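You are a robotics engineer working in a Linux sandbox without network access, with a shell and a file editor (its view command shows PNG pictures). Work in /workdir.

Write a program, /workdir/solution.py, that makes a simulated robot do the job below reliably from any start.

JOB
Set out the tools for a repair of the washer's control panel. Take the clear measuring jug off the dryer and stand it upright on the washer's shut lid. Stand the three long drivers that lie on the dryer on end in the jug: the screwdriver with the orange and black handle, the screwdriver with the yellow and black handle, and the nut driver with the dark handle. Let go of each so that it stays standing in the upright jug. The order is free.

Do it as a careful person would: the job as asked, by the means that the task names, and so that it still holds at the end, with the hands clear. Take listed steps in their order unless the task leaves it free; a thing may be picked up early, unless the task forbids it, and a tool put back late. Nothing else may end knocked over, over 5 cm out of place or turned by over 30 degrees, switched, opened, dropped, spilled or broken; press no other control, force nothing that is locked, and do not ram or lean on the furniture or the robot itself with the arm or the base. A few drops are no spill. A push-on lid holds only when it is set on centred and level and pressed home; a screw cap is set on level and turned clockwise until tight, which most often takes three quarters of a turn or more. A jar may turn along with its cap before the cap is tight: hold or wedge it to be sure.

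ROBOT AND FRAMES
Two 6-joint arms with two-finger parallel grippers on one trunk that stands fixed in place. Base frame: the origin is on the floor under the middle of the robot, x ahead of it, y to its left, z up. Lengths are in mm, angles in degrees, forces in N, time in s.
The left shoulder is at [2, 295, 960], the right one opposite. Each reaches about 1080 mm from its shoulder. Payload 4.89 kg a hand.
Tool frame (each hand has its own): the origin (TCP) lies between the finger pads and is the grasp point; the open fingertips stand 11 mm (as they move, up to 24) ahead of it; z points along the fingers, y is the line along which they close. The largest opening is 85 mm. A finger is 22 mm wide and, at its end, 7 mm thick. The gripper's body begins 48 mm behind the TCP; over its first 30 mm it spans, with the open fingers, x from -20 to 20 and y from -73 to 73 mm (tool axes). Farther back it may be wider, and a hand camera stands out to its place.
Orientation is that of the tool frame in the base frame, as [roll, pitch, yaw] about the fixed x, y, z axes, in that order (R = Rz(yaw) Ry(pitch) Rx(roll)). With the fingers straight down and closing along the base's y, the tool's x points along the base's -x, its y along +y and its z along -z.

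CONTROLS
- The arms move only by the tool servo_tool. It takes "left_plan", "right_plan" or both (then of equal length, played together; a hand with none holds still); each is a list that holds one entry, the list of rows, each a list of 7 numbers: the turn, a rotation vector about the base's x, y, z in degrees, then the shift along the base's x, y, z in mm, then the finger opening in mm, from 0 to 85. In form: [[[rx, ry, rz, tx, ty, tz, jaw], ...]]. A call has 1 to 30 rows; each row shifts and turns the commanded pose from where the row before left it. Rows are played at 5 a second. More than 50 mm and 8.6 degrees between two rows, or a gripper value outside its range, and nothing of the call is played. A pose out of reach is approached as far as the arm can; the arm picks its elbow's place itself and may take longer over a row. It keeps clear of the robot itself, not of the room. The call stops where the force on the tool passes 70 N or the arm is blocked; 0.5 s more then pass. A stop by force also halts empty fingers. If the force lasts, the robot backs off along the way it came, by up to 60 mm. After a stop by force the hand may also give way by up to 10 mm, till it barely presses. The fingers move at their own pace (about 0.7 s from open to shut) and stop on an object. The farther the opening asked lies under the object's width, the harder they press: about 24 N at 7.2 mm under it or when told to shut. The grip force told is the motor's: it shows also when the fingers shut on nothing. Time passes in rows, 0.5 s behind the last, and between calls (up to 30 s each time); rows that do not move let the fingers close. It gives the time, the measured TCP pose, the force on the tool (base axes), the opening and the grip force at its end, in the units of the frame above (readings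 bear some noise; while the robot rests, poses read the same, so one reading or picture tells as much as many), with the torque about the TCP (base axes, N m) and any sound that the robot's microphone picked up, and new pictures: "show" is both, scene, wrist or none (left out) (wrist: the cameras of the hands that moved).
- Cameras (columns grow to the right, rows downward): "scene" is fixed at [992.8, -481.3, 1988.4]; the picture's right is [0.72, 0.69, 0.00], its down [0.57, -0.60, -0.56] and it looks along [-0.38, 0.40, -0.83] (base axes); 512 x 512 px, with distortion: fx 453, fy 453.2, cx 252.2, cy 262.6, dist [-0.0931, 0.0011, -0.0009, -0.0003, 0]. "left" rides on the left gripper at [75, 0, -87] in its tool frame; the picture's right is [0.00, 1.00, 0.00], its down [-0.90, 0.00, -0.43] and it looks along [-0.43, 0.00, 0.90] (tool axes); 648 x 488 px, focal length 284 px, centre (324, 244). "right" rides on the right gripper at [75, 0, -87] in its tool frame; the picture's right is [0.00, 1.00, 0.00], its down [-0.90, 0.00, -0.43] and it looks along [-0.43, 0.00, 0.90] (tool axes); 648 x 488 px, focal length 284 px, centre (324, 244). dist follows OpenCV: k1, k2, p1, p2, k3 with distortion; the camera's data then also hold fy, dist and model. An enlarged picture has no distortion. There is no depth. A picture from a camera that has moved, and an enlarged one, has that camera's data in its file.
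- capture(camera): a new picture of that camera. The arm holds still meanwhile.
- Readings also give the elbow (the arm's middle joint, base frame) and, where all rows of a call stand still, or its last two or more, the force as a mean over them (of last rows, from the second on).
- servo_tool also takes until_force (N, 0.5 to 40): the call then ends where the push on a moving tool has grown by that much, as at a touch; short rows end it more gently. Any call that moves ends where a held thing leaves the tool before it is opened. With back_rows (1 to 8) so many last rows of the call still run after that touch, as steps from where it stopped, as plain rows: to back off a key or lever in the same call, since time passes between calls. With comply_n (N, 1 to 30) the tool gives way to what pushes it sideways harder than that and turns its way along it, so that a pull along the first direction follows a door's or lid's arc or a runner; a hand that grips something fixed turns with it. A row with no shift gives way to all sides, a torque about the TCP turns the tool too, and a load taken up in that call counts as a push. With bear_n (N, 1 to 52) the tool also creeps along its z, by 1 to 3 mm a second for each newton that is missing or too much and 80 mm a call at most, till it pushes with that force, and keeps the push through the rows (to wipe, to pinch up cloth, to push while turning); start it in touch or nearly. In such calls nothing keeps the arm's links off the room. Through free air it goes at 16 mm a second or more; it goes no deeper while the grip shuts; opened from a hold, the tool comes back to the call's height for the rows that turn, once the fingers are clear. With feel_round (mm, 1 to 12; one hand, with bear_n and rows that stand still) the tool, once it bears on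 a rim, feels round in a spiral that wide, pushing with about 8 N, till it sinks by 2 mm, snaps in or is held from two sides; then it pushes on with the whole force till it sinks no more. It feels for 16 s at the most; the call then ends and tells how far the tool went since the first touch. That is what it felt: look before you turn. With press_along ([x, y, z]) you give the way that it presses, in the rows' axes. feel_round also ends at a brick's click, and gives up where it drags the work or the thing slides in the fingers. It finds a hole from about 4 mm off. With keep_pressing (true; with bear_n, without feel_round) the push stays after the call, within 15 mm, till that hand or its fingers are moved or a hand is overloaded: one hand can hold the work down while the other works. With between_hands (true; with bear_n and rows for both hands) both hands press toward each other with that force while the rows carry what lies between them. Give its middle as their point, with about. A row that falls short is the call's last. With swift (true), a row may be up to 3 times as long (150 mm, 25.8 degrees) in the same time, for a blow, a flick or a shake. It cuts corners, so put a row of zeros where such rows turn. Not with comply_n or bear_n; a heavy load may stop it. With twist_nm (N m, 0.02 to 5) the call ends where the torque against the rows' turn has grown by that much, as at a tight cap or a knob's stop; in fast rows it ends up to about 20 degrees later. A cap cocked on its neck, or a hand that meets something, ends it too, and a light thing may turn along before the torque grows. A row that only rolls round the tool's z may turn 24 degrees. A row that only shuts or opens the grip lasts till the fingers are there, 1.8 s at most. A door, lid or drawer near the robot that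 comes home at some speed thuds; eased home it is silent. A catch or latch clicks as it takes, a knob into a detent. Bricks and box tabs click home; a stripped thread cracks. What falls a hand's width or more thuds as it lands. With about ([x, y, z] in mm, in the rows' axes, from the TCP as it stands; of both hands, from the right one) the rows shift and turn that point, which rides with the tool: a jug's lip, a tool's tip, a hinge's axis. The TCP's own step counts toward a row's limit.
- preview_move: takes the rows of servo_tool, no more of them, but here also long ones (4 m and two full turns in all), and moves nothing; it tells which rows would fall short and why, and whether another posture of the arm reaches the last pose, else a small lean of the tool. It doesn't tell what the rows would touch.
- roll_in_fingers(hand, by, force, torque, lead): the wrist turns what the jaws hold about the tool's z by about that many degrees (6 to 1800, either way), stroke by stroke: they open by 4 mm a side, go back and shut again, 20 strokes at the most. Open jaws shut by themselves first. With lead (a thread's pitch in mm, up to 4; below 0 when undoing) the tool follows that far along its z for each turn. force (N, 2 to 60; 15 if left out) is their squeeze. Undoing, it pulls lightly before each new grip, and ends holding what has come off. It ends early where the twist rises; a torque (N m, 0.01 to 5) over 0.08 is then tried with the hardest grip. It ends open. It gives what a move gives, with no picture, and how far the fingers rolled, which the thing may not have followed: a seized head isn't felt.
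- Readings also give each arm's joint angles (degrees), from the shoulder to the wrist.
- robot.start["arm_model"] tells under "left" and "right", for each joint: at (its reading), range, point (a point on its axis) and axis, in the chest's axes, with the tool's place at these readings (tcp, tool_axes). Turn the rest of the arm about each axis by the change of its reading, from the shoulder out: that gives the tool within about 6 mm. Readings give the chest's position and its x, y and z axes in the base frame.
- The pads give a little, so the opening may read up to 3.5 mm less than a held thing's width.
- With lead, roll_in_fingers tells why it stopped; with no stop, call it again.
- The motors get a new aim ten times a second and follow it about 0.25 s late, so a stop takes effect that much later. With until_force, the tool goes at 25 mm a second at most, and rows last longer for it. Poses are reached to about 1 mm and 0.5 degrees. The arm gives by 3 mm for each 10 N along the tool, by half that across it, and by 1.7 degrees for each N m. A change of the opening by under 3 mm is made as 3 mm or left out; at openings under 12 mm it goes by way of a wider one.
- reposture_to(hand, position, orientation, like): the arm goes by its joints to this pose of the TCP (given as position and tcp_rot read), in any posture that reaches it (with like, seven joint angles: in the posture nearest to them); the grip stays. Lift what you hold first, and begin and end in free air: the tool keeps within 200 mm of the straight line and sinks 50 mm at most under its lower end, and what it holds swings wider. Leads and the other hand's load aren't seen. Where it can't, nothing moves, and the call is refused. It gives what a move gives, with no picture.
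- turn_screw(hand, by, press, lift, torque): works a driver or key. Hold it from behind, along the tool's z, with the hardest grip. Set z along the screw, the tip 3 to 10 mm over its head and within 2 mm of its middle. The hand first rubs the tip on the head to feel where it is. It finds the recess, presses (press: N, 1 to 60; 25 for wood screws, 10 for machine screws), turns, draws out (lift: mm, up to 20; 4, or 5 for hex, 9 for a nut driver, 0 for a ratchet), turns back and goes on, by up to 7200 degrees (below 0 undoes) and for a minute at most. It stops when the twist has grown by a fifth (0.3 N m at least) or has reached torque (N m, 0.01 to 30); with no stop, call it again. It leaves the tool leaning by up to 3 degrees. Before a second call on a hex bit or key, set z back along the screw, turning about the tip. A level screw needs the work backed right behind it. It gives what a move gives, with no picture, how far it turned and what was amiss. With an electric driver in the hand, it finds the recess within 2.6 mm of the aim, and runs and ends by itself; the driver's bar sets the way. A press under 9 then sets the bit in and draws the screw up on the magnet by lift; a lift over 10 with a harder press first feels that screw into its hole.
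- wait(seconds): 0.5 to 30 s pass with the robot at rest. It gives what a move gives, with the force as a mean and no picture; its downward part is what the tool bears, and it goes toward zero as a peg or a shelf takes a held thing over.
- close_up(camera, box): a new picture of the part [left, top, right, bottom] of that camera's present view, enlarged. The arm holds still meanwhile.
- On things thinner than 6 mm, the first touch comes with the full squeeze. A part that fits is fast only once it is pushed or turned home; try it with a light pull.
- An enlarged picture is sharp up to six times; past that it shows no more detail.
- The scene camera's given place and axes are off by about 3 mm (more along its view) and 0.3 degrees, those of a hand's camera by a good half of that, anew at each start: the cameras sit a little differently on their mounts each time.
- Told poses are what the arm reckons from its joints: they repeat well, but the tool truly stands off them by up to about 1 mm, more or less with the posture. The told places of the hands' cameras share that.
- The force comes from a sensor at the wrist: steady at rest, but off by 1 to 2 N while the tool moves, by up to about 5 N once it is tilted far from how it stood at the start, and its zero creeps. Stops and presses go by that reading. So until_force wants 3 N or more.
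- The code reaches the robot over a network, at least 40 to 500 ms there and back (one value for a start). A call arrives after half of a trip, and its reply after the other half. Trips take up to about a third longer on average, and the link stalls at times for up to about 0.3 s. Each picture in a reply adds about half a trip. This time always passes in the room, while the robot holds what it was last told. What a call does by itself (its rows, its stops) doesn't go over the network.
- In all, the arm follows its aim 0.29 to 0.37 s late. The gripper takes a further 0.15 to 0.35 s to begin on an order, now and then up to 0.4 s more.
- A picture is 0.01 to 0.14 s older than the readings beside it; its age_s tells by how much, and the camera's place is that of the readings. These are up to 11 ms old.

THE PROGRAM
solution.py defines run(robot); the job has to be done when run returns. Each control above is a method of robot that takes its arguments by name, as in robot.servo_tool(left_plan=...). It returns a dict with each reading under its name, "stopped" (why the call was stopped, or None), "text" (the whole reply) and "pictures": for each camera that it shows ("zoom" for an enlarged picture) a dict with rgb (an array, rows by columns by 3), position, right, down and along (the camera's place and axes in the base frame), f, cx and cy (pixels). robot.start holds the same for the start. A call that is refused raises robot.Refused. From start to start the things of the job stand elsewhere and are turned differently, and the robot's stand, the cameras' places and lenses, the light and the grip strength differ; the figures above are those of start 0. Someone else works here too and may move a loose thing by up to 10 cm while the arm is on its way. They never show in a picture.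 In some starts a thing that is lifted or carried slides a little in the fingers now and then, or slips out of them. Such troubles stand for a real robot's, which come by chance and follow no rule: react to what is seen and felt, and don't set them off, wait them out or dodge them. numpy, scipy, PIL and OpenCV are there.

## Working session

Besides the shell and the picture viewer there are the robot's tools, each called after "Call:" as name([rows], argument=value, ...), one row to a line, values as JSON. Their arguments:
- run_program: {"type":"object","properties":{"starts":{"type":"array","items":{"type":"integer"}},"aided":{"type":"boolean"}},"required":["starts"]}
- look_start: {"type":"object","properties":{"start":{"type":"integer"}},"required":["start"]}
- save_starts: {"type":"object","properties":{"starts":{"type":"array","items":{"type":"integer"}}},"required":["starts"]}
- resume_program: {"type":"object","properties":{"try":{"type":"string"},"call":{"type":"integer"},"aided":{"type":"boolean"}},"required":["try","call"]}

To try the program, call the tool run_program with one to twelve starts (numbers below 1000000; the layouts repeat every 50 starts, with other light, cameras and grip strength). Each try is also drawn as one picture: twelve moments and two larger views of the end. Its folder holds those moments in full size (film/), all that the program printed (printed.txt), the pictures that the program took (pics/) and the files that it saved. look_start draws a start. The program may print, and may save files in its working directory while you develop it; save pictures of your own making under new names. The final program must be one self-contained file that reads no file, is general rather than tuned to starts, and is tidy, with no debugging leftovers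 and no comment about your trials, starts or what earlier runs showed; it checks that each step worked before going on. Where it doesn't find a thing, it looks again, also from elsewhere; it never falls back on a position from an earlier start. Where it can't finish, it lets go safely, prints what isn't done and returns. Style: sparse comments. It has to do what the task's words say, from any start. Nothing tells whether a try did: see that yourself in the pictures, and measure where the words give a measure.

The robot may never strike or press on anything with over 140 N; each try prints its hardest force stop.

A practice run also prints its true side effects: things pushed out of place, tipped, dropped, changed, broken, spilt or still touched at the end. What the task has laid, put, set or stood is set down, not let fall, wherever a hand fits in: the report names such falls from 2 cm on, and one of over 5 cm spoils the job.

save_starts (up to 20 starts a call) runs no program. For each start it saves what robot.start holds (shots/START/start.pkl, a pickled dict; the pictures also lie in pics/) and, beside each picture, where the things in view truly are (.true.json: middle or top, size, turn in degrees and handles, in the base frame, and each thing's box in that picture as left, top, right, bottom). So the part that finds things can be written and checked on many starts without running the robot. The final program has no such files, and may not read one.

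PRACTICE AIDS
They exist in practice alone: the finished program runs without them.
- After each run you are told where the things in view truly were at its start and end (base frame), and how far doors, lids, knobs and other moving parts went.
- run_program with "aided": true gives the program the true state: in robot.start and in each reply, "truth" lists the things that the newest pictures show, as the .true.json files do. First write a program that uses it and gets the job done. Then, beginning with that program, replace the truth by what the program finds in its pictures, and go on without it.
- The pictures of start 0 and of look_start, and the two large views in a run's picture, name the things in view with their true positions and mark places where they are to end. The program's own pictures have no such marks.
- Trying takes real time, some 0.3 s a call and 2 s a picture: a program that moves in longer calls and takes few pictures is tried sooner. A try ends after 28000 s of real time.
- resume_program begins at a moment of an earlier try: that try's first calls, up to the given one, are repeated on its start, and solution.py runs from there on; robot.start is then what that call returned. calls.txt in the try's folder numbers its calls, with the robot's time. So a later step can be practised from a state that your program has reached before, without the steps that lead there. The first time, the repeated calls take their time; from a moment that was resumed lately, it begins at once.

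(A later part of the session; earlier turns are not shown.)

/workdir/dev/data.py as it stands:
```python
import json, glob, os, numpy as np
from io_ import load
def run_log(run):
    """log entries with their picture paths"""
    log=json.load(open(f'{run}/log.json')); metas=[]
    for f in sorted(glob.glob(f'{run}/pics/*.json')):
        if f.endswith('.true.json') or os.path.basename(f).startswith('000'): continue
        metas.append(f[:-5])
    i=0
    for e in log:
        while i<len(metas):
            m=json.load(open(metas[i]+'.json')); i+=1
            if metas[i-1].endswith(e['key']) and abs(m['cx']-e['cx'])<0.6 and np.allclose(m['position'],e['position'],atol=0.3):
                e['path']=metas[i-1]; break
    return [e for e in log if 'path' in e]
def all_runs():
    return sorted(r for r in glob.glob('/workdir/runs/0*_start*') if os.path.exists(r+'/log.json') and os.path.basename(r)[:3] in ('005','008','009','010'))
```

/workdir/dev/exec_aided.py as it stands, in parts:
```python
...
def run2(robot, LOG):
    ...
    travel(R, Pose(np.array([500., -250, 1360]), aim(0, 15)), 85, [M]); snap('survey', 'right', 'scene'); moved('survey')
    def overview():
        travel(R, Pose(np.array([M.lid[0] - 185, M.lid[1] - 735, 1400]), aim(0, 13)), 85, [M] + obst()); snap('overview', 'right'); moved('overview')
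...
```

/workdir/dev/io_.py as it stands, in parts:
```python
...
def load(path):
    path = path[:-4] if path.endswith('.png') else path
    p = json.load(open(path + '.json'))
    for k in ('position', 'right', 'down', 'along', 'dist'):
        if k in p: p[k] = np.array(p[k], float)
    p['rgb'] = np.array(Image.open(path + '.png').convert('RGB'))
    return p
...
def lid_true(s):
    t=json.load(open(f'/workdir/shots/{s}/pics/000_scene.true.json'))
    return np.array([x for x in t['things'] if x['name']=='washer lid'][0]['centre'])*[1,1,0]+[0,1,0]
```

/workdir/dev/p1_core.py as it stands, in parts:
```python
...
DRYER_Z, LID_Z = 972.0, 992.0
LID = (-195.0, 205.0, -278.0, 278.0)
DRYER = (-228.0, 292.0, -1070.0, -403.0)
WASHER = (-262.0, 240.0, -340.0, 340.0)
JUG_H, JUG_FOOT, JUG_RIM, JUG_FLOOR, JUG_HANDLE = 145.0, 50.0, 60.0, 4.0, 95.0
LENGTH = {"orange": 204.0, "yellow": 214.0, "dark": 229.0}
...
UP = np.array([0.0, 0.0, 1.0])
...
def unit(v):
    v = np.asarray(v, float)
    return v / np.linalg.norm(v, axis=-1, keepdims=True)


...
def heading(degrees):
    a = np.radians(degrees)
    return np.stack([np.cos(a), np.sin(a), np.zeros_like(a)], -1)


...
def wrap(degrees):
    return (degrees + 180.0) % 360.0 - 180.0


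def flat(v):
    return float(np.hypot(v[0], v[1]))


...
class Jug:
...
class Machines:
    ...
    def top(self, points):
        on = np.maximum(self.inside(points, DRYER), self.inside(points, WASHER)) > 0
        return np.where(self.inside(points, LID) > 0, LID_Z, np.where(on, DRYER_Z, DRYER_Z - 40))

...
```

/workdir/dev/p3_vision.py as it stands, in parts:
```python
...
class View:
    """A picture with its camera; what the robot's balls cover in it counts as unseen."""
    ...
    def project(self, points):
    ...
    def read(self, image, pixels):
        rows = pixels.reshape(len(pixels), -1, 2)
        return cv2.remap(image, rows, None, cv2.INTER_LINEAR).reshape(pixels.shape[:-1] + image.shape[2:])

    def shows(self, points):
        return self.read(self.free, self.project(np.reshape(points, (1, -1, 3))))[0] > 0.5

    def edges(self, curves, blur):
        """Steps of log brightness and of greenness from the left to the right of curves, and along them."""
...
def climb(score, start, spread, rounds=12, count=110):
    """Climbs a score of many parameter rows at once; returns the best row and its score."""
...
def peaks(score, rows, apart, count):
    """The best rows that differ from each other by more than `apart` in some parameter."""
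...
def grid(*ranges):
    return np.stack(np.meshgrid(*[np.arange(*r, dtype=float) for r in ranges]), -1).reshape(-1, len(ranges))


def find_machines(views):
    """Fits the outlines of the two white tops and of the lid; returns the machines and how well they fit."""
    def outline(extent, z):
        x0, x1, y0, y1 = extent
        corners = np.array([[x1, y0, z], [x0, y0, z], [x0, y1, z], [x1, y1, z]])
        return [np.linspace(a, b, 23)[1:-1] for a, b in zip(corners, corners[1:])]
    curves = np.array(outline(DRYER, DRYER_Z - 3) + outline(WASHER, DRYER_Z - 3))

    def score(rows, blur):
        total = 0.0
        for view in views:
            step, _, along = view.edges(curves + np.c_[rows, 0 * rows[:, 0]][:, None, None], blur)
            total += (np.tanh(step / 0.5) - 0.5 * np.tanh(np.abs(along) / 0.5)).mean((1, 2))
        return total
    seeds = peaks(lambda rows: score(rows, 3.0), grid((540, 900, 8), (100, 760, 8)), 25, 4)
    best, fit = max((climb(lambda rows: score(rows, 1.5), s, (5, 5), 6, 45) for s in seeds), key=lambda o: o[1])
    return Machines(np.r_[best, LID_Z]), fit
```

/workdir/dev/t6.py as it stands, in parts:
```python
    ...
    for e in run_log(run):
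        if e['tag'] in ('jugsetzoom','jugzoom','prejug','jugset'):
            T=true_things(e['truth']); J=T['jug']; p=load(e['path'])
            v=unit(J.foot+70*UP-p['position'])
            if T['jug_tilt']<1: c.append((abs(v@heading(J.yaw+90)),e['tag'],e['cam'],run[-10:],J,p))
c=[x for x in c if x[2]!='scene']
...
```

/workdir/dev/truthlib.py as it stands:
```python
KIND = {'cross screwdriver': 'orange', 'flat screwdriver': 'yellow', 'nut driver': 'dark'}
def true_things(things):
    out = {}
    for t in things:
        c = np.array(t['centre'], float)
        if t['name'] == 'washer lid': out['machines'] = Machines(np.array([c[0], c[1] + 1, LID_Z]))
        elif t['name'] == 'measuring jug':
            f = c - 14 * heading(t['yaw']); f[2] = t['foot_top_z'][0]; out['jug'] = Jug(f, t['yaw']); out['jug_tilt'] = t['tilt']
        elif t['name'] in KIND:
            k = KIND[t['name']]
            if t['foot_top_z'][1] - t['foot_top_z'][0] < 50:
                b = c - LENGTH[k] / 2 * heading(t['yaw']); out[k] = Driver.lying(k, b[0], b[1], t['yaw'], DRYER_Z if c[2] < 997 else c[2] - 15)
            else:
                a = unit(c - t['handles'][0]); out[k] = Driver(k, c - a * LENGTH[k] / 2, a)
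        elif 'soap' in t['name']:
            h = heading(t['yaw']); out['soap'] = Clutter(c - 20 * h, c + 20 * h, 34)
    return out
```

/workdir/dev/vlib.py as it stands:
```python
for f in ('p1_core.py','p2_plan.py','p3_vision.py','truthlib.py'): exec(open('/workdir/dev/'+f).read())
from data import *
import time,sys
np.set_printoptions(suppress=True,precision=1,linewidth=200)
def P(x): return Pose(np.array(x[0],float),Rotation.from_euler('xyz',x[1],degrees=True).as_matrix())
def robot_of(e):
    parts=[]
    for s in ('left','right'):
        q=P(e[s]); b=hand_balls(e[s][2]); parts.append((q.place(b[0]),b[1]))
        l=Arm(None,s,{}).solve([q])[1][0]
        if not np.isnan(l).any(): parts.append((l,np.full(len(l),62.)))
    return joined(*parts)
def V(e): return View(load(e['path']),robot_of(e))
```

View /tmp/a.png

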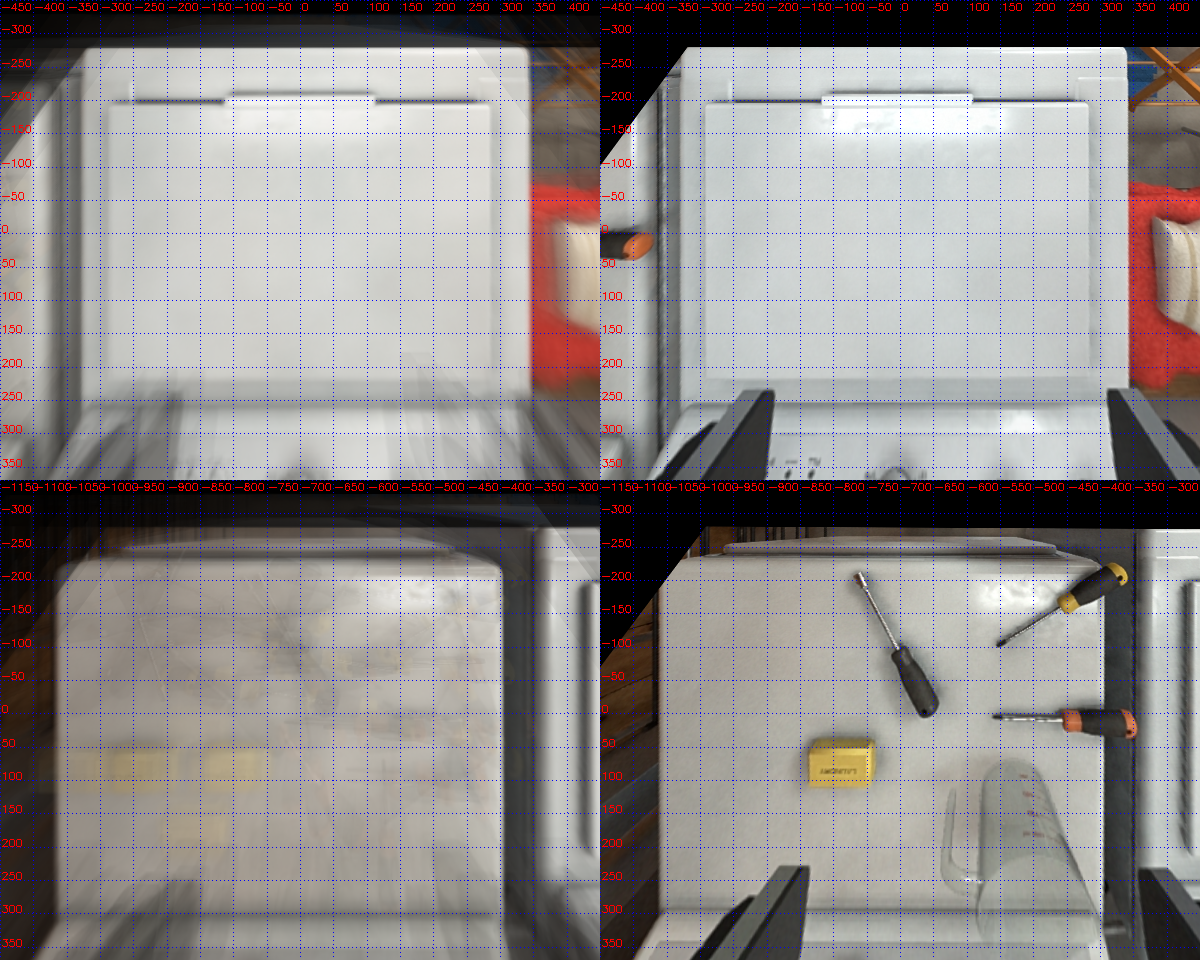

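```bash
cd /workdir/dev && python3 - <<'EOF'
s=open('p3_vision.py').read()
old=s[s.index("def find_machines"):]
new='''def find_machines(views):
    """Fits the edges of the two white tops and of the lid; returns the machines and how well they fit."""
    def edge(x0, y0, x1, y1, z=DRYER_Z - 3):
        return np.linspace([x0, y0, z], [x1, y1, z], 21)[1:-1]
    curves = [edge(LID[0], LID[2], LID[0], -110, LID_Z), edge(LID[0], 110, LID[0], LID[3], LID_Z),
              edge(DRYER[0], DRYER[2], DRYER[0], DRYER[3])]
    for x0, x1, y0, y1 in (DRYER, WASHER):
        curves += [edge(x1, y0, x0, y0), edge(x0, y1, x1, y1), edge(x1, y1, x1, y0), edge(x1 + 9, y0, x1 + 9, y1)]
    curves, size = np.array(curves), np.array([0.25, 0.25, 0.4] + [0.4, 0.4, 0.12, 0.12] * 2)[:, None]

    def score(rows, blur):
        total = 0.0
        for view in views:
            step, _, along = view.edges(curves + np.c_[rows, 0 * rows[:, 0]][:, None, None], blur)
            total += (np.tanh(step / size) - 0.5 * np.tanh(np.abs(along) / size)).mean((1, 2))
        return total
    seeds = peaks(lambda rows: score(rows, 2.5), grid((540, 900, 7), (100, 760, 7)), 25, 5)
    best, fit = max((climb(lambda rows: score(rows, 1.5), s, (5, 5), 6, 45) for s in seeds), key=lambda o: o[1])
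    return Machines(np.r_[best, LID_Z]), fit
'''
open('p3_vision.py','w').write(s.replace(old,new))
s=open('p1_core.py').read()
s=s.replace("DRYER = (-228.0, 292.0, -1070.0, -403.0)","DRYER = (-232.0, 290.0, -1068.0, -400.0)").replace("WASHER = (-262.0, 240.0, -340.0, 340.0)","WASHER = (-275.0, 251.0, -337.0, 343.0)")
open('p1_core.py','w').write(s)
EOF
cat > t7.py <<'EOF'
from vlib import *
for run in all_runs():
    L=run_log(run); vs=[V(e) for e in L if e['tag']=='survey' and e['cam']!='scene']
    M=true_things(L[0]['truth'])['machines']; t=time.time()
    m,f=find_machines(vs); print(run[-10:],m.lid-M.lid,round(f,2),[ ((r[0].lid-M.lid)[:2],round(r[1],2)) for r in [find_machines([v]) for v in vs]],round(time.time()-t,1))
import pickle
for s in range(18,30):
    d=pickle.load(open(f'/workdir/shots/{s}/start.pkl','rb')); e={k:[d[k+'_position'],d[k+'_tcp_rot'],85] for k in('left','right')}
    from io_ import lid_true
    m,f=find_machines([View(d['pictures'][c],robot_of(e)) for c in ('left','right','scene')]); print(s,(m.lid-lid_true(s))[:2],round(f,2))
EOF
python3 t7.py
```

```text
005_start0 [0.7 0.2 0. ] 0.6 [(array([13.3,  1.4]), 0.31), (array([-1.3, -3.5]), 0.34)] 0.4
005_start1 [-3.9  4.6  0. ] 0.54 [(array([-4. ,  7.2]), 0.38), (array([11.9,  0.6]), 0.31)] 0.4
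005_start2 [4.1 3.6 0. ] 0.67 [(array([-3.4,  3.1]), 0.3), (array([3.6, 6.5]), 0.43)] 0.4
005_start3 [-4.1  3.7  0. ] 0.66 [(array([-3. ,  2.5]), 0.3), (array([-4.1,  6.2]), 0.37)] 0.4
005_start4 [3.3 6.7 0. ] 0.54 [(array([-3.5,  8.4]), 0.37), (array([9.6, 0.8]), 0.4)] 0.4
005_start5 [-0.   5.1  0. ] 0.58 [(array([0.7, 6.3]), 0.3), (array([7.3, 3. ]), 0.32)] 0.4
08_start10 [8.8 5.1 0. ] 0.62 [(array([0.4, 5. ]), 0.3), (array([8.6, 5.4]), 0.37)] 0.4
08_start11 [-3.1  3.4  0. ] 0.79 [(array([-3.1,  4.4]), 0.35), (array([-3.1,  2.2]), 0.45)] 0.4
08_start12 [9.1 6.8 0. ] 0.55 [(array([-1.1,  7.8]), 0.3), (array([7.2, 2.2]), 0.32)] 0.4
08_start13 [-2.6  1.3  0. ] 0.58 [(array([-2.7,  9.6]), 0.36), (array([7.9, 0.4]), 0.36)] 0.4
08_start14 [7.8 4.2 0. ] 0.58 [(array([-0.8,  5.3]), 0.31), (array([9.8, 0.8]), 0.32)] 0.4
08_start15 [-3.9  4.2  0. ] 0.61 [(array([-6.5,  3.5]), 0.35), (array([3.5, 4.9]), 0.38)] 0.4
08_start16 [10.4  2.9  0. ] 0.59 [(array([-5.1,  4.8]), 0.32), (array([12.3,  1.2]), 0.37)] 0.4
08_start17 [-3.9  6.1  0. ] 0.61 [(array([-3.8,  7.6]), 0.35), (array([5.5, 3.8]), 0.36)] 0.4
008_start6 [-2.1  3.6  0. ] 0.62 [(array([-2.8,  4.8]), 0.32), (array([2.4, 2.4]), 0.36)] 0.4
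008_start7 [-0.7  2.3  0. ] 0.68 [(array([-1.6,  4.3]), 0.35), (array([4.9, 1.1]), 0.38)] 0.4
008_start8 [11.5  4.6  0. ] 0.6 [(array([0.7, 4.9]), 0.3), (array([11.5,  4.1]), 0.33)] 0.3
008_start9 [-1.4  7.1  0. ] 0.6 [(array([-3.7,  8.7]), 0.34), (array([6.7, 4. ]), 0.37)] 0.3
18 [-7.6  1.1] 0.63
19 [-2.6  3.2] 0.61
20 [-2.2  7.2] 0.77
21 [-5.5  8.1] 0.59
22 [-5.6  0.4] 0.59
23 [-58.5   3.4] 0.69
24 [-6.3  1. ] 0.91
25 [-4.8 10.8] 0.59
26 [-10.6   5.3] 0.65
27 [-4.3  2.3] 0.64
28 [-6.4  2.8] 0.96
29 [4.7 8.7] 0.59
```

```bash
cd /workdir/dev && sed -i 's/edge(DRYER\[0\], DRYER\[2\], DRYER\[0\], DRYER\[3\])\]/edge(DRYER[0] + 5, DRYER[2], DRYER[0] + 5, DRYER[3])]/' p3_vision.py && cat >> p3_vision.py <<'EOF'


def jug_outline(eye, feet):
    """For jugs at these feet: the outline with the inside on its left, the near rim and the far foot."""
    d = eye - feet
    wall = JUG_FOOT + (JUG_RIM - JUG_FOOT) * d[:, 2] / JUG_H
    half = np.degrees(np.arccos(np.minimum(wall / np.hypot(d[:, 0], d[:, 1]), 0.999)))[:, None]
    near = np.degrees(np.arctan2(d[:, 1], d[:, 0]))[:, None]
    t, one = np.linspace(0, 1, 13), np.ones(13)

    def curve(angle, z):
        radius = JUG_FOOT + (JUG_RIM - JUG_FOOT) * z / JUG_H
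        return feet[:, None] + radius[:, None] * heading(near + angle) + z[:, None] * UP
    front, back = half * (2 * t - 1), half + (360 - 2 * half) * t
    return np.stack([curve(front, 1.5 * one), curve(half * one, 8 + (JUG_H - 14) * t), curve(-half * one, JUG_H - 6 - (JUG_H - 14) * t),
                     curve(back, (JUG_H - 1) * one), curve(front, (JUG_H - 1) * one), curve(back, 3 * one)], 1)
EOF
cat > t9.py <<'EOF'
from vlib import *
np.set_printoptions(precision=3)
S={}
for run in all_runs():
    for e in run_log(run):
        if e['tag'] in ('survey','overview','back','jugzoom','prejug','jugset','jugsetzoom','stood_orange','atjug') and e['cam']!='scene':
            T=true_things(e['truth']); J=T['jug']; v=V(e)
            if T['jug_tilt']>1 or not v.shows(J.foot+70*UP)[0]: continue
            c=jug_outline(v.eye,J.foot[None]); 
            l,g,a=v.edges(c,1.2)
            ok=v.shows(c[0,:,1:]).reshape(6,12)
            f=lambda x:[np.median(x[i][ok[i]]) if ok[i].any() else np.nan for i in range(6)]
            bg=v.edges(jug_outline(v.eye,J.foot[None]+[-40,25,0]),1.2)
            S.setdefault((e['tag'],e['cam']),[]).append(f(l[0])+f(np.abs(l[0]))+f(g[0])+[np.median(np.abs(bg[0])),np.median(np.abs(bg[1]))])
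import warnings; warnings.simplefilter('ignore')
for k,v in S.items():
    v=np.array(v); print(k,len(v)); m=np.nanmedian(v,0); print('  lum',m[:6],'abs',m[6:12],'\n  green',m[12:18],'bg',m[18:], 'worst side green',np.nanpercentile(v[:,13:15],90),'lum',np.nanpercentile(v[:,7:9],10))
EOF
python3 t9.py
```

```text
('survey', 'left') 13
  lum [ 0.12   0.151  0.138  0.02  -0.012  0.005] abs [0.12  0.151 0.148 0.065 0.045 0.037] 
  green [-0.009 -0.012 -0.009 -0.008  0.003  0.   ] bg [0.01  0.001] worst side green -0.0045350785 lum 0.066521
('survey', 'right') 17
  lum [ 0.124  0.185  0.157  0.014 -0.016 -0.015] abs [0.124 0.185 0.192 0.045 0.062 0.041] 
  green [-0.009 -0.012 -0.009 -0.01   0.004  0.001] bg [0.013 0.002] worst side green -0.006006167 lum 0.116828874
('overview', 'right') 14
  lum [ 0.133  0.197  0.184  0.02  -0.053 -0.018] abs [0.133 0.197 0.186 0.059 0.079 0.035] 
  green [-0.011 -0.013 -0.009 -0.009  0.004  0.002] bg [0.011 0.002] worst side green -0.006573218 lum 0.11646782
('back', 'right') 18
  lum [ 0.115  0.164  0.122  0.022 -0.031 -0.018] abs [0.115 0.17  0.144 0.064 0.078 0.043] 
  green [-0.009 -0.01  -0.007 -0.007  0.002  0.002] bg [0.01  0.002] worst side green -0.0022893716 lum 0.07465035
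('jugzoom', 'right') 18
  lum [ 0.048  0.068  0.041  0.01  -0.007 -0.007] abs [0.05  0.071 0.069 0.038 0.04  0.02 ] 
  green [-0.005 -0.006 -0.003 -0.003  0.     0.   ] bg [0.005 0.002] worst side green 0.0008895351 lum 0.005312494
('prejug', 'right') 22
  lum [ 0.093  0.089  0.146  0.029 -0.005 -0.01 ] abs [0.093 0.089 0.154 0.054 0.052 0.034] 
  green [-0.007 -0.005 -0.004 -0.005 -0.001  0.002] bg [0.009 0.002] worst side green -0.0015130761 lum 0.02292191
('jugset', 'right') 19
  lum [ 0.056  0.055  0.045  0.034 -0.008 -0.024] abs [0.058 0.061 0.058 0.042 0.04  0.046] 
  green [-0.006 -0.004 -0.006 -0.006  0.     0.001] bg [0.005 0.002] worst side green -0.00087300845 lum 0.02366135
('jugset', 'left') 19
  lum [ 0.053  0.059  0.164  0.031 -0.032 -0.01 ] abs [0.053 0.069 0.164 0.079 0.057 0.032] 
  green [-0.01  -0.007 -0.007 -0.008  0.001  0.001] bg [0.013 0.002] worst side green 0.0010365037 lum 0.03187047
('jugsetzoom', 'left') 19
  lum [ 0.024  0.03   0.077  0.018 -0.007 -0.008] abs [0.032 0.047 0.077 0.044 0.044 0.021] 
  green [-0.006 -0.004 -0.004 -0.004  0.001  0.001] bg [0.007 0.002] worst side green 0.00094829116 lum 0.017472185
('stood_orange', 'right') 17
  lum [ 0.002  0.073  0.028  0.037  0.001 -0.014] abs [0.03  0.073 0.06  0.054 0.06  0.031] 
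  green [-0.007 -0.004 -0.006 -0.004  0.001  0.001] bg [0.007 0.001] worst side green -9.06486e-05 lum 0.024710583
('stood_orange', 'left') 17
  lum [ 0.05   0.061  0.162  0.04   0.005 -0.002] abs [0.055 0.09  0.162 0.074 0.069 0.035] 
  green [-0.01  -0.008 -0.007 -0.007 -0.001  0.001] bg [0.016 0.002] worst side green 0.0012726156 lum 0.049400732
('atjug', 'right') 13
  lum [ 0.067  0.031  0.107  0.002 -0.014 -0.007] abs [0.067 0.038 0.107 0.021 0.04  0.019] 
  green [-0.006 -0.004 -0.004 -0.002  0.001  0.001] bg [0.004 0.001] worst side green 0.0008130507 lum 0.018247716
```

```bash
cd /workdir/dev && cat >> p3_vision.py <<'EOF'


def handle_outline(eye, feet, yaws):
    """Both edges of the jug's handle, each with the inside on its left."""
    spine = np.array([[62, 131], [72, 132], [82, 132], [91, 126]] + [[94 - (115 - z) / 42, z] for z in range(115, 29, -12)], float)
    out, side = heading(yaws)[:, None], heading(yaws + 90)[:, None]
    points = feet[:, None] + spine[:, :1] * out + spine[:, 1:] * UP
    normal = unit(np.cross(points - eye, np.gradient(points, axis=1)))
    wide = (normal * side).sum(-1, keepdims=True) ** 2
    offset = normal * np.sqrt(9.0 ** 2 * wide + 4.6 ** 2 * (1 - wide))
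    return np.stack([points + offset, (points - offset)[:, ::-1]], 1)


def glass_edges(view, curves, blur):
    """How much curves look like the edge of tinted clear plastic, and like any faint edge."""
    light, green, along = view.edges(curves, blur)
    faint = np.tanh(np.abs(light) / 0.07) - 0.8 * np.tanh(np.abs(along) / 0.07)
    return (0.5 * faint + 0.3 * np.tanh(light / 0.07) - 0.7 * np.tanh(green / 0.008)).mean(-1), faint.mean(-1)


def find_jug(views, machines, near=None, reach=130.0):
    """The upright jug that fits the views best, on either machine or near a point; and how well it fits."""
    def feet(rows):
        points = np.c_[rows[:, :2], 0 * rows[:, 0]]
        return points + np.outer(np.maximum(machines.top(points), DRYER_Z), UP)

    def body(rows, blur=1.0):
        total = 0.0
        for view in views:
            tinted, faint = glass_edges(view, jug_outline(view.eye, feet(rows)), blur)
            total += tinted[:, :4].mean(1) + 0.12 * faint[:, 4:].sum(1)
        return total / len(views)

    def handle(rows, blur=1.0):
        return sum(glass_edges(v, handle_outline(v.eye, feet(rows), rows[:, 2]), blur)[0].mean(1) for v in views) / len(views)

    rows = machines.lid[:2] + grid((WASHER[0] + 20, DRYER[1] - 40, 7), (DRYER[2] + 20, WASHER[3] - 20, 7))
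    if near is not None:
        rows = near[:2] + grid((-reach, reach + 1, 4), (-reach, reach + 1, 4))
    rows = rows[np.any([v.shows(feet(rows) + 60 * UP) for v in views], 0)]
    if not len(rows):
        return None, 0.0
    seeds = peaks(lambda r: body(r, 2.2), rows, 14, 6)
    spot, fit = max((climb(body, s, (4, 4), 6, 45) for s in seeds), key=lambda o: o[1])
    turns = np.c_[np.tile(spot, (120, 1)), np.arange(0, 360, 3.0)]
    seeds = peaks(lambda r: handle(r, 1.5), turns, 12, 3)
    best, _ = max((climb(lambda r: body(r) + 0.4 * handle(r), s, (1, 1, 2.5), 6, 45) for s in seeds), key=lambda o: o[1])
    return Jug(feet(best[None])[0], wrap(best[2])), fit, handle(best[None])[0]
EOF
cat > t10.py <<'EOF'
from vlib import *
S={}
for run in all_runs():
    for e in run_log(run):
        if e['tag'] in ('survey','overview','back','prejug','jugset','stood_orange','stood_dark','atjug','empty') and e['cam']!='scene':
            T=true_things(e['truth']); J=T['jug']; v=V(e); M=T['machines']
            if T['jug_tilt']>1: continue
            vis=v.shows(jug_outline(v.eye,J.foot[None])[0,:4]).mean()
            t=time.time()
            r=find_jug([v],M,J.foot+[21,-13,0],100) if e['tag'] in('prejug','atjug') else find_jug([v],M)
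            if r[0] is None: continue
            S.setdefault((e['tag'],e['cam']),[]).append((run[-7:],vis,*(r[0].foot-J.foot)[:2],wrap(r[0].yaw-J.yaw),r[1],r[2],time.time()-t,flat(J.foot-v.eye)))
for k,v in S.items():
    a=np.array([x[1:] for x in v]); ok=(np.hypot(a[:,1],a[:,2])<6); yok=ok&(abs(a[:,3])<8)
    print(k,len(v),'ok',ok.sum(),'yaw ok',yok.sum(),'err',np.abs(a[ok,1:3]).mean(0),np.abs(a[ok,1:3]).max(0,initial=0),'fit ok %.2f..%.2f'%(a[ok,4].min(initial=9),a[ok,4].max(initial=0)),'h %.2f'%a[yok,5].min(initial=9),'t %.1f'%a[:,6].mean())
    print('     bad:',' | '.join('%s v%.1f d%.0f y%.0f f%.2f h%.2f'%(x[0][-3:],x[1],np.hypot(x[2],x[3]),x[4],x[5],x[6]) for x,o in zip(v,yok) if not o and (x[1]>0.5 or x[5]>0.4)))
EOF
time python3 t10.py
```

```text
('survey', 'left') 18 ok 6 yaw ok 2 err [2.6 2. ] [4.8 3.6] fit ok 0.60..1.07 h 0.60 t 0.1
     bad: rt0 v0.9 d16 y-109 f0.99 h0.46 | rt1 v0.9 d5 y57 f1.05 h0.56 | rt2 v0.6 d2 y-156 f0.71 h0.45 | rt3 v0.6 d11 y3 f0.80 h0.82 | rt4 v0.4 d7 y-172 f0.61 h0.57 | t10 v0.9 d7 y-161 f0.91 h0.51 | t12 v0.6 d3 y-48 f0.60 h0.38 | t13 v0.7 d6 y-175 f0.83 h0.63 | t14 v0.7 d7 y1 f0.92 h0.62 | t16 v0.6 d8 y-175 f0.73 h0.59 | rt6 v0.7 d9 y-90 f0.88 h0.55 | rt8 v1.0 d5 y-78 f0.97 h0.48
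('survey', 'right') 18 ok 14 yaw ok 12 err [2.1 1.8] [4.8 5.6] fit ok 0.75..1.21 h 0.47 t 0.1
     bad: rt1 v1.0 d9 y75 f1.20 h0.40 | t12 v1.0 d7 y1 f1.18 h0.60 | t15 v1.0 d1 y-82 f1.08 h0.46 | t16 v1.0 d7 y-2 f1.18 h0.60 | t17 v0.6 d189 y-144 f0.52 h0.72 | rt9 v1.0 d5 y-166 f1.04 h0.59
('overview', 'right') 67 ok 9 yaw ok 9 err [2.6 1.2] [5.5 3.4] fit ok 1.02..1.25 h 0.35 t 0.1
     bad: rt0 v0.3 d567 y144 f1.04 h0.38 | rt0 v0.3 d568 y160 f0.99 h0.54 | rt1 v1.0 d7 y4 f1.20 h0.93 | rt1 v0.3 d577 y-34 f0.72 h0.64 | rt1 v0.3 d588 y178 f0.78 h0.40 | rt2 v0.9 d373 y138 f1.06 h0.63 | rt2 v0.2 d690 y153 f0.60 h0.49 | rt2 v0.1 d654 y-80 f0.75 h0.54 | rt3 v0.2 d632 y162 f0.90 h0.53 | rt3 v0.2 d599 y120 f0.97 h0.40 | rt3 v0.2 d563 y71 f0.71 h0.43 | rt3 v0.2 d604 y121 f1.06 h0.51 | rt3 v0.2 d608 y118 f1.08 h0.54 | rt4 v0.1 d655 y-17 f0.79 h0.39 | rt4 v0.1 d653 y-15 f0.98 h0.46 | rt4 v0.1 d653 y-31 f0.95 h0.40 | rt4 v0.1 d636 y-177 f0.55 h0.41 | rt4 v0.1 d645 y102 f0.90 h0.46 | rt4 v0.1 d654 y-81 f0.90 h0.36 | rt4 v0.1 d650 y-16 f0.87 h0.31 | rt5 v0.0 d679 y94 f0.85 h0.37 | rt5 v0.0 d693 y106 f0.65 h0.33 | rt5 v0.0 d672 y82 f0.86 h0.42 | t10 v0.8 d473 y125 f0.82 h0.60 | t10 v0.2 d640 y142 f0.90 h0.59 | t10 v0.2 d642 y-123 f0.89 h0.28 | t11 v0.1 d642 y142 f0.72 h0.40 | t11 v0.1 d647 y140 f1.04 h0.36 | t12 v0.1 d658 y111 f0.64 h0.59 | t12 v0.1 d648 y103 f0.81 h0.60 | t12 v0.1 d667 y-86 f0.91 h0.59 | t13 v0.3 d558 y155 f0.82 h0.45 | t13 v0.3 d558 y155 f0.90 h0.40 | t13 v0.3 d576 y-98 f0.87 h0.38 | t13 v0.3 d563 y-20 f0.73 h0.44 | t14 v0.3 d571 y-179 f0.76 h0.37 | t14 v0.3 d571 y-166 f0.66 h0.48 | t15 v0.8 d501 y179 f0.96 h0.40 | t15 v0.2 d767 y93 f0.48 h0.25 | t15 v0.2 d656 y173 f0.92 h0.40 | t16 v1.0 d6 y-3 f1.22 h0.68 | t16 v0.2 d600 y-30 f0.92 h0.28 | t16 v0.2 d610 y-29 f0.76 h0.41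 | t16 v0.2 d603 y-30 f0.85 h0.38 | t17 v0.8 d431 y100 f1.22 h0.45 | rt6 v0.9 d388 y34 f0.88 h0.33 | rt6 v0.1 d656 y-10 f0.83 h0.45 | rt6 v0.1 d626 y-76 f0.73 h0.34 | rt6 v0.2 d636 y-116 f0.84 h0.39 | rt7 v0.2 d619 y53 f0.84 h0.33 | rt7 v0.3 d618 y149 f0.69 h0.41 | rt8 v0.8 d460 y40 f0.79 h0.69 | rt8 v0.2 d601 y3 f1.03 h0.68 | rt8 v0.2 d612 y-155 f0.85 h0.38 | rt9 v0.7 d490 y97 f0.87 h0.49 | rt9 v0.2 d647 y-129 f0.79 h0.37 | rt9 v0.2 d640 y16 f1.02 h0.43 | rt9 v0.2 d655 y13 f0.87 h0.34
('back', 'right') 18 ok 18 yaw ok 17 err [2.5 1.3] [5.5 5.3] fit ok 0.81..1.23 h 0.47 t 0.1
     bad: rt9 v1.0 d5 y-118 f0.87 h0.40
('empty', 'left') 18 ok 8 yaw ok 5 err [2.6 2.8] [5.1 5.1] fit ok 0.94..1.15 h 0.56 t 0.2
     bad: rt0 v1.0 d6 y3 f1.18 h0.73 | rt1 v1.0 d13 y2 f1.22 h0.69 | rt2 v1.0 d7 y-0 f1.18 h0.74 | rt4 v1.0 d9 y175 f1.23 h0.67 | rt5 v0.8 d7 y65 f0.90 h0.59 | t11 v0.7 d13 y-11 f0.89 h0.68 | t13 v1.0 d9 y167 f1.05 h0.60 | t14 v0.8 d6 y109 f1.01 h0.65 | t15 v1.0 d11 y-8 f1.12 h0.79 | t16 v1.0 d5 y-140 f0.97 h0.57 | t17 v0.6 d1142 y158 f1.01 h0.32 | rt7 v0.8 d7 y70 f0.95 h0.65 | rt8 v1.0 d5 y96 f1.11 h0.55
('prejug', 'right') 22 ok 22 yaw ok 21 err [1.8 1.4] [4.1 4.6] fit ok 0.67..1.12 h 0.36 t 0.1
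     bad: rt8 v1.0 d5 y-97 f0.67 h0.52
('jugset', 'right') 19 ok 18 yaw ok 18 err [2.2 1.6] [4.6 4.4] fit ok 0.79..1.14 h 0.44 t 0.1
     bad: rt1 v1.0 d6 y-1 f0.98 h0.65
('jugset', 'left') 19 ok 14 yaw ok 13 err [2.7 1.7] [5.  3.7] fit ok 0.93..1.13 h 0.39 t 0.2
     bad: rt1 v1.0 d6 y0 f0.98 h0.76 | rt4 v1.0 d6 y-0 f1.15 h0.53 | t12 v1.0 d2 y-86 f1.10 h0.81 | t13 v1.0 d6 y-156 f0.82 h0.26 | t15 v1.0 d8 y-0 f1.08 h0.67 | t17 v1.0 d367 y106 f1.04 h0.30
('stood_orange', 'right') 17 ok 15 yaw ok 7 err [1.9 2.1] [5.6 4.6] fit ok 0.62..1.04 h 0.52 t 0.1
     bad: rt1 v0.9 d8 y20 f0.92 h0.42 | rt4 v1.0 d4 y-176 f0.83 h0.43 | t10 v1.0 d1 y85 f0.76 h0.40 | t12 v1.0 d3 y122 f0.81 h0.45 | t13 v0.8 d6 y101 f0.64 h0.30 | t15 v1.0 d1 y16 f0.79 h0.40 | t16 v1.0 d4 y170 f0.84 h0.48 | rt6 v1.0 d7 y125 f0.94 h0.56 | rt8 v1.0 d5 y-13 f0.62 h0.57 | rt9 v1.0 d4 y153 f0.77 h0.48
('stood_orange', 'left') 17 ok 11 yaw ok 10 err [2.4 1.8] [4.  4.2] fit ok 0.85..1.11 h 0.42 t 0.2
     bad: rt0 v1.0 d336 y-144 f0.95 h0.36 | rt1 v1.0 d362 y-160 f0.97 h0.27 | rt4 v1.0 d6 y-6 f1.12 h0.51 | t11 v1.0 d6 y-3 f0.94 h0.57 | t13 v1.0 d6 y-1 f0.79 h0.54 | t15 v1.0 d8 y0 f1.05 h0.64 | t16 v1.0 d6 y59 f1.02 h0.30
('stood_dark', 'right') 17 ok 2 yaw ok 1 err [2.9 2.6] [3.  5.1] fit ok 0.72..0.81 h 0.48 t 0.1
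     bad: rt0 v0.7 d8 y-63 f0.55 h0.48 | rt1 v0.7 d9 y35 f0.71 h0.48 | rt2 v0.7 d407 y-27 f0.61 h0.51 | rt3 v0.8 d8 y-4 f0.67 h0.51 | rt4 v0.9 d7 y-169 f0.78 h0.48 | rt5 v0.9 d7 y-6 f0.77 h0.49 | t10 v0.7 d8 y-156 f0.68 h0.41 | t12 v0.8 d11 y7 f0.63 h0.47 | t13 v0.8 d9 y171 f0.83 h0.50 | t14 v0.8 d7 y55 f0.82 h0.52 | t15 v0.8 d6 y-63 f0.81 h0.45 | t16 v0.8 d7 y2 f0.71 h0.62 | rt6 v0.7 d13 y118 f0.59 h0.48 | rt7 v0.8 d9 y-0 f0.80 h0.75 | rt8 v0.8 d10 y-19 f0.76 h0.39 | rt9 v0.8 d12 y-139 f0.77 h0.55
('stood_dark', 'left') 17 ok 9 yaw ok 5 err [2.3 2. ] [4.5 3.8] fit ok 0.77..1.00 h 0.46 t 0.2
     bad: rt0 v1.0 d363 y-147 f1.07 h0.41 | rt1 v1.0 d366 y-166 f1.02 h0.30 | rt2 v1.0 d5 y71 f1.00 h0.49 | rt4 v1.0 d8 y49 f0.98 h0.44 | t10 v1.0 d4 y49 f0.77 h0.45 | t11 v1.0 d6 y1 f0.84 h0.57 | t12 v1.0 d3 y40 f0.91 h0.43 | t13 v1.0 d6 y-4 f0.78 h0.50 | t15 v1.0 d8 y-5 f1.00 h0.65 | t16 v1.0 d10 y-0 f0.95 h0.51 | rt7 v1.0 d6 y-1 f0.98 h0.64 | rt9 v1.0 d0 y71 f0.88 h0.53
('atjug', 'right') 13 ok 13 yaw ok 6 err [1.  1.3] [2.5 4.4] fit ok 0.56..0.96 h 0.40 t 0.1
     bad: t10 v0.9 d4 y-155 f0.66 h0.28 | t12 v0.9 d0 y-147 f0.73 h0.40 | t13 v0.8 d2 y-160 f0.85 h0.30 | t14 v0.8 d1 y-28 f0.78 h0.30 | t15 v0.9 d3 y-59 f0.66 h0.28 | rt8 v0.9 d5 y-23 f0.56 h0.37 | rt9 v0.9 d1 y142 f0.79 h0.45
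real	0m42.819s
user	0m41.799s
sys	0m2.029s
```

```bash
cd /workdir/dev && cat > t11.py <<'EOF'
from vlib import *
import vlib
E=[]
for run in all_runs():
    for e in run_log(run):
        if (e['tag'],e['cam']) in (('back','right'),('prejug','right'),('jugset','right'),('jugset','left'),('overview','right')):
            T=true_things(e['truth']); J=T['jug']; v=V(e)
            if T['jug_tilt']>1 or v.shows(jug_outline(v.eye,J.foot[None])[0,:4]).mean()<0.9: continue
            v.edges(jug_outline(v.eye,J.foot[None]),1.0); v.rgb=None; v.free=None
            E.append((run[-7:],e['tag'],e['cam'],J,v))
def fit(J,v):
    def body(rows):
        t,f=glass_edges(v,jug_outline(v.eye,np.c_[rows,np.full(len(rows),J.foot[2])]),1.0); return t[:,:4].mean(1)+0.12*f[:,4:].sum(1)
    return climb(body,J.foot[:2],(4,4),7,45)
for foot,rim,H in ((50,60,145),(48,60,145),(46,60,145),(48,58,145),(50,58,145),(48,62,145),(48,60,142),(48,60,148),(52,60,145)):
    vlib.JUG_FOOT,vlib.JUG_RIM,vlib.JUG_H=foot,rim,H
    R=[]
    for run,tag,cam,J,v in E:
        p,f=fit(J,v); d=np.r_[p-J.foot[:2],0]; r=unit((J.foot-v.eye)*[1,1,0])
        R.append((f,d@heading(J.yaw),d@heading(J.yaw+90),d@r,np.cross(UP,r)@d))
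    R=np.array(R); print(foot,rim,H,'fit %.3f'%R[:,0].mean(),'mean',R[:,1:].mean(0),'sd',R[:,1:].std(0))
EOF
python3 t11.py
```

```text
50 60 145 fit 1.003 mean [-0.6 -0.1  1.8  0.3] sd [2.5 2.8 2.5 2.1]
48 60 145 fit 1.008 mean [-0.6  0.2  0.6  0.3] sd [2.2 2.4 2.5 2. ]
46 60 145 fit 0.988 mean [-0.7  0.4 -1.5  0.3] sd [2.3 2.3 2.3 1.9]
48 58 145 fit 0.988 mean [-0.3  0.3 -0.2  0.3] sd [2.1 2.1 2.  2.2]
50 58 145 fit 0.973 mean [-0.3  0.2  1.5  0.6] sd [2.3 2.6 2.3 2.1]
48 62 145 fit 0.961 mean [-0.9  0.1  1.1  0.4] sd [2.1 2.2 2.2 2.1]
48 60 142 fit 0.972 mean [-0.6  0.2  1.4  0.3] sd [2.3 2.6 2.5 2. ]
48 60 148 fit 1.001 mean [-0.7  0.1 -0.8  0.4] sd [2.2 2.1 2.3 1.9]
52 60 145 fit 0.951 mean [-0.7  0.2  3.7  0.3] sd [3.3 3.7 2.7 2. ]
```

```bash
cd /workdir/dev && sed -i 's/JUG_HANDLE = 145.0, 50.0, 60.0/JUG_HANDLE = 145.0, 48.0, 60.0/' p1_core.py && cat > t12.py <<'EOF'
from vlib import *
ims=[]
for run,tag,cam,n in (('005_start0','overview','right',1),('005_start2','overview','right',1),('008_start17','overview','right',0),('008_start17','jugset','left',0),('005_start0','stood_dark','left',0),('008_start9','back','right',0)):
    e=[e for e in run_log('/workdir/runs/'+run) if e['tag']==tag and e['cam']==cam][n]
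    T=true_things(e['truth']); v=V(e); r=find_jug([v],T['machines']); print(r)
    im=(v.rgb*(0.6+0.4*v.free[...,None])).astype(np.uint8)
    for J,col in ((r[0],(255,0,0)),(T['jug'],(0,200,0))):
        for c in list(jug_outline(v.eye,J.foot[None])[0,:4])+list(handle_outline(v.eye,J.foot[None],np.array([J.yaw]))[0]):
            for u in v.project(c): cv2.circle(im,tuple(int(round(x)) for x in u),1,col,-1)
    ims.append(im)
cv2.imwrite('/tmp/a.png',np.vstack([np.hstack(ims[i:i+2]) for i in (0,2,4)])[...,::-1])
EOF
python3 t12.py
```

```text
(Jug(foot=array([ 490.7, -274.6,  972. ]), yaw=np.float64(-134.22212396856236)), 0.9352096319198608, np.float32(0.4212695))
(Jug(foot=array([ 490.5, -391.5,  972. ]), yaw=np.float64(20.137659251499855)), 0.9054924249649048, np.float32(0.53528345))
(Jug(foot=array([ 543.3, -340.5,  972. ]), yaw=np.float64(-136.35369885424416)), 1.0964524745941162, np.float32(0.47444022))
(Jug(foot=array([653.9, 223.6, 992. ]), yaw=np.float64(-172.5564943258505)), 0.9212802052497864, np.float32(0.5341851))
(Jug(foot=array([609.5, 274.6, 992. ]), yaw=np.float64(83.00536266075932)), 0.9380479454994202, np.float32(0.50839186))
(Jug(foot=array([ 904.9, -123.7,  972. ]), yaw=np.float64(-11.762822661109908)), 0.8974020481109619, np.float32(0.44258493))
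```

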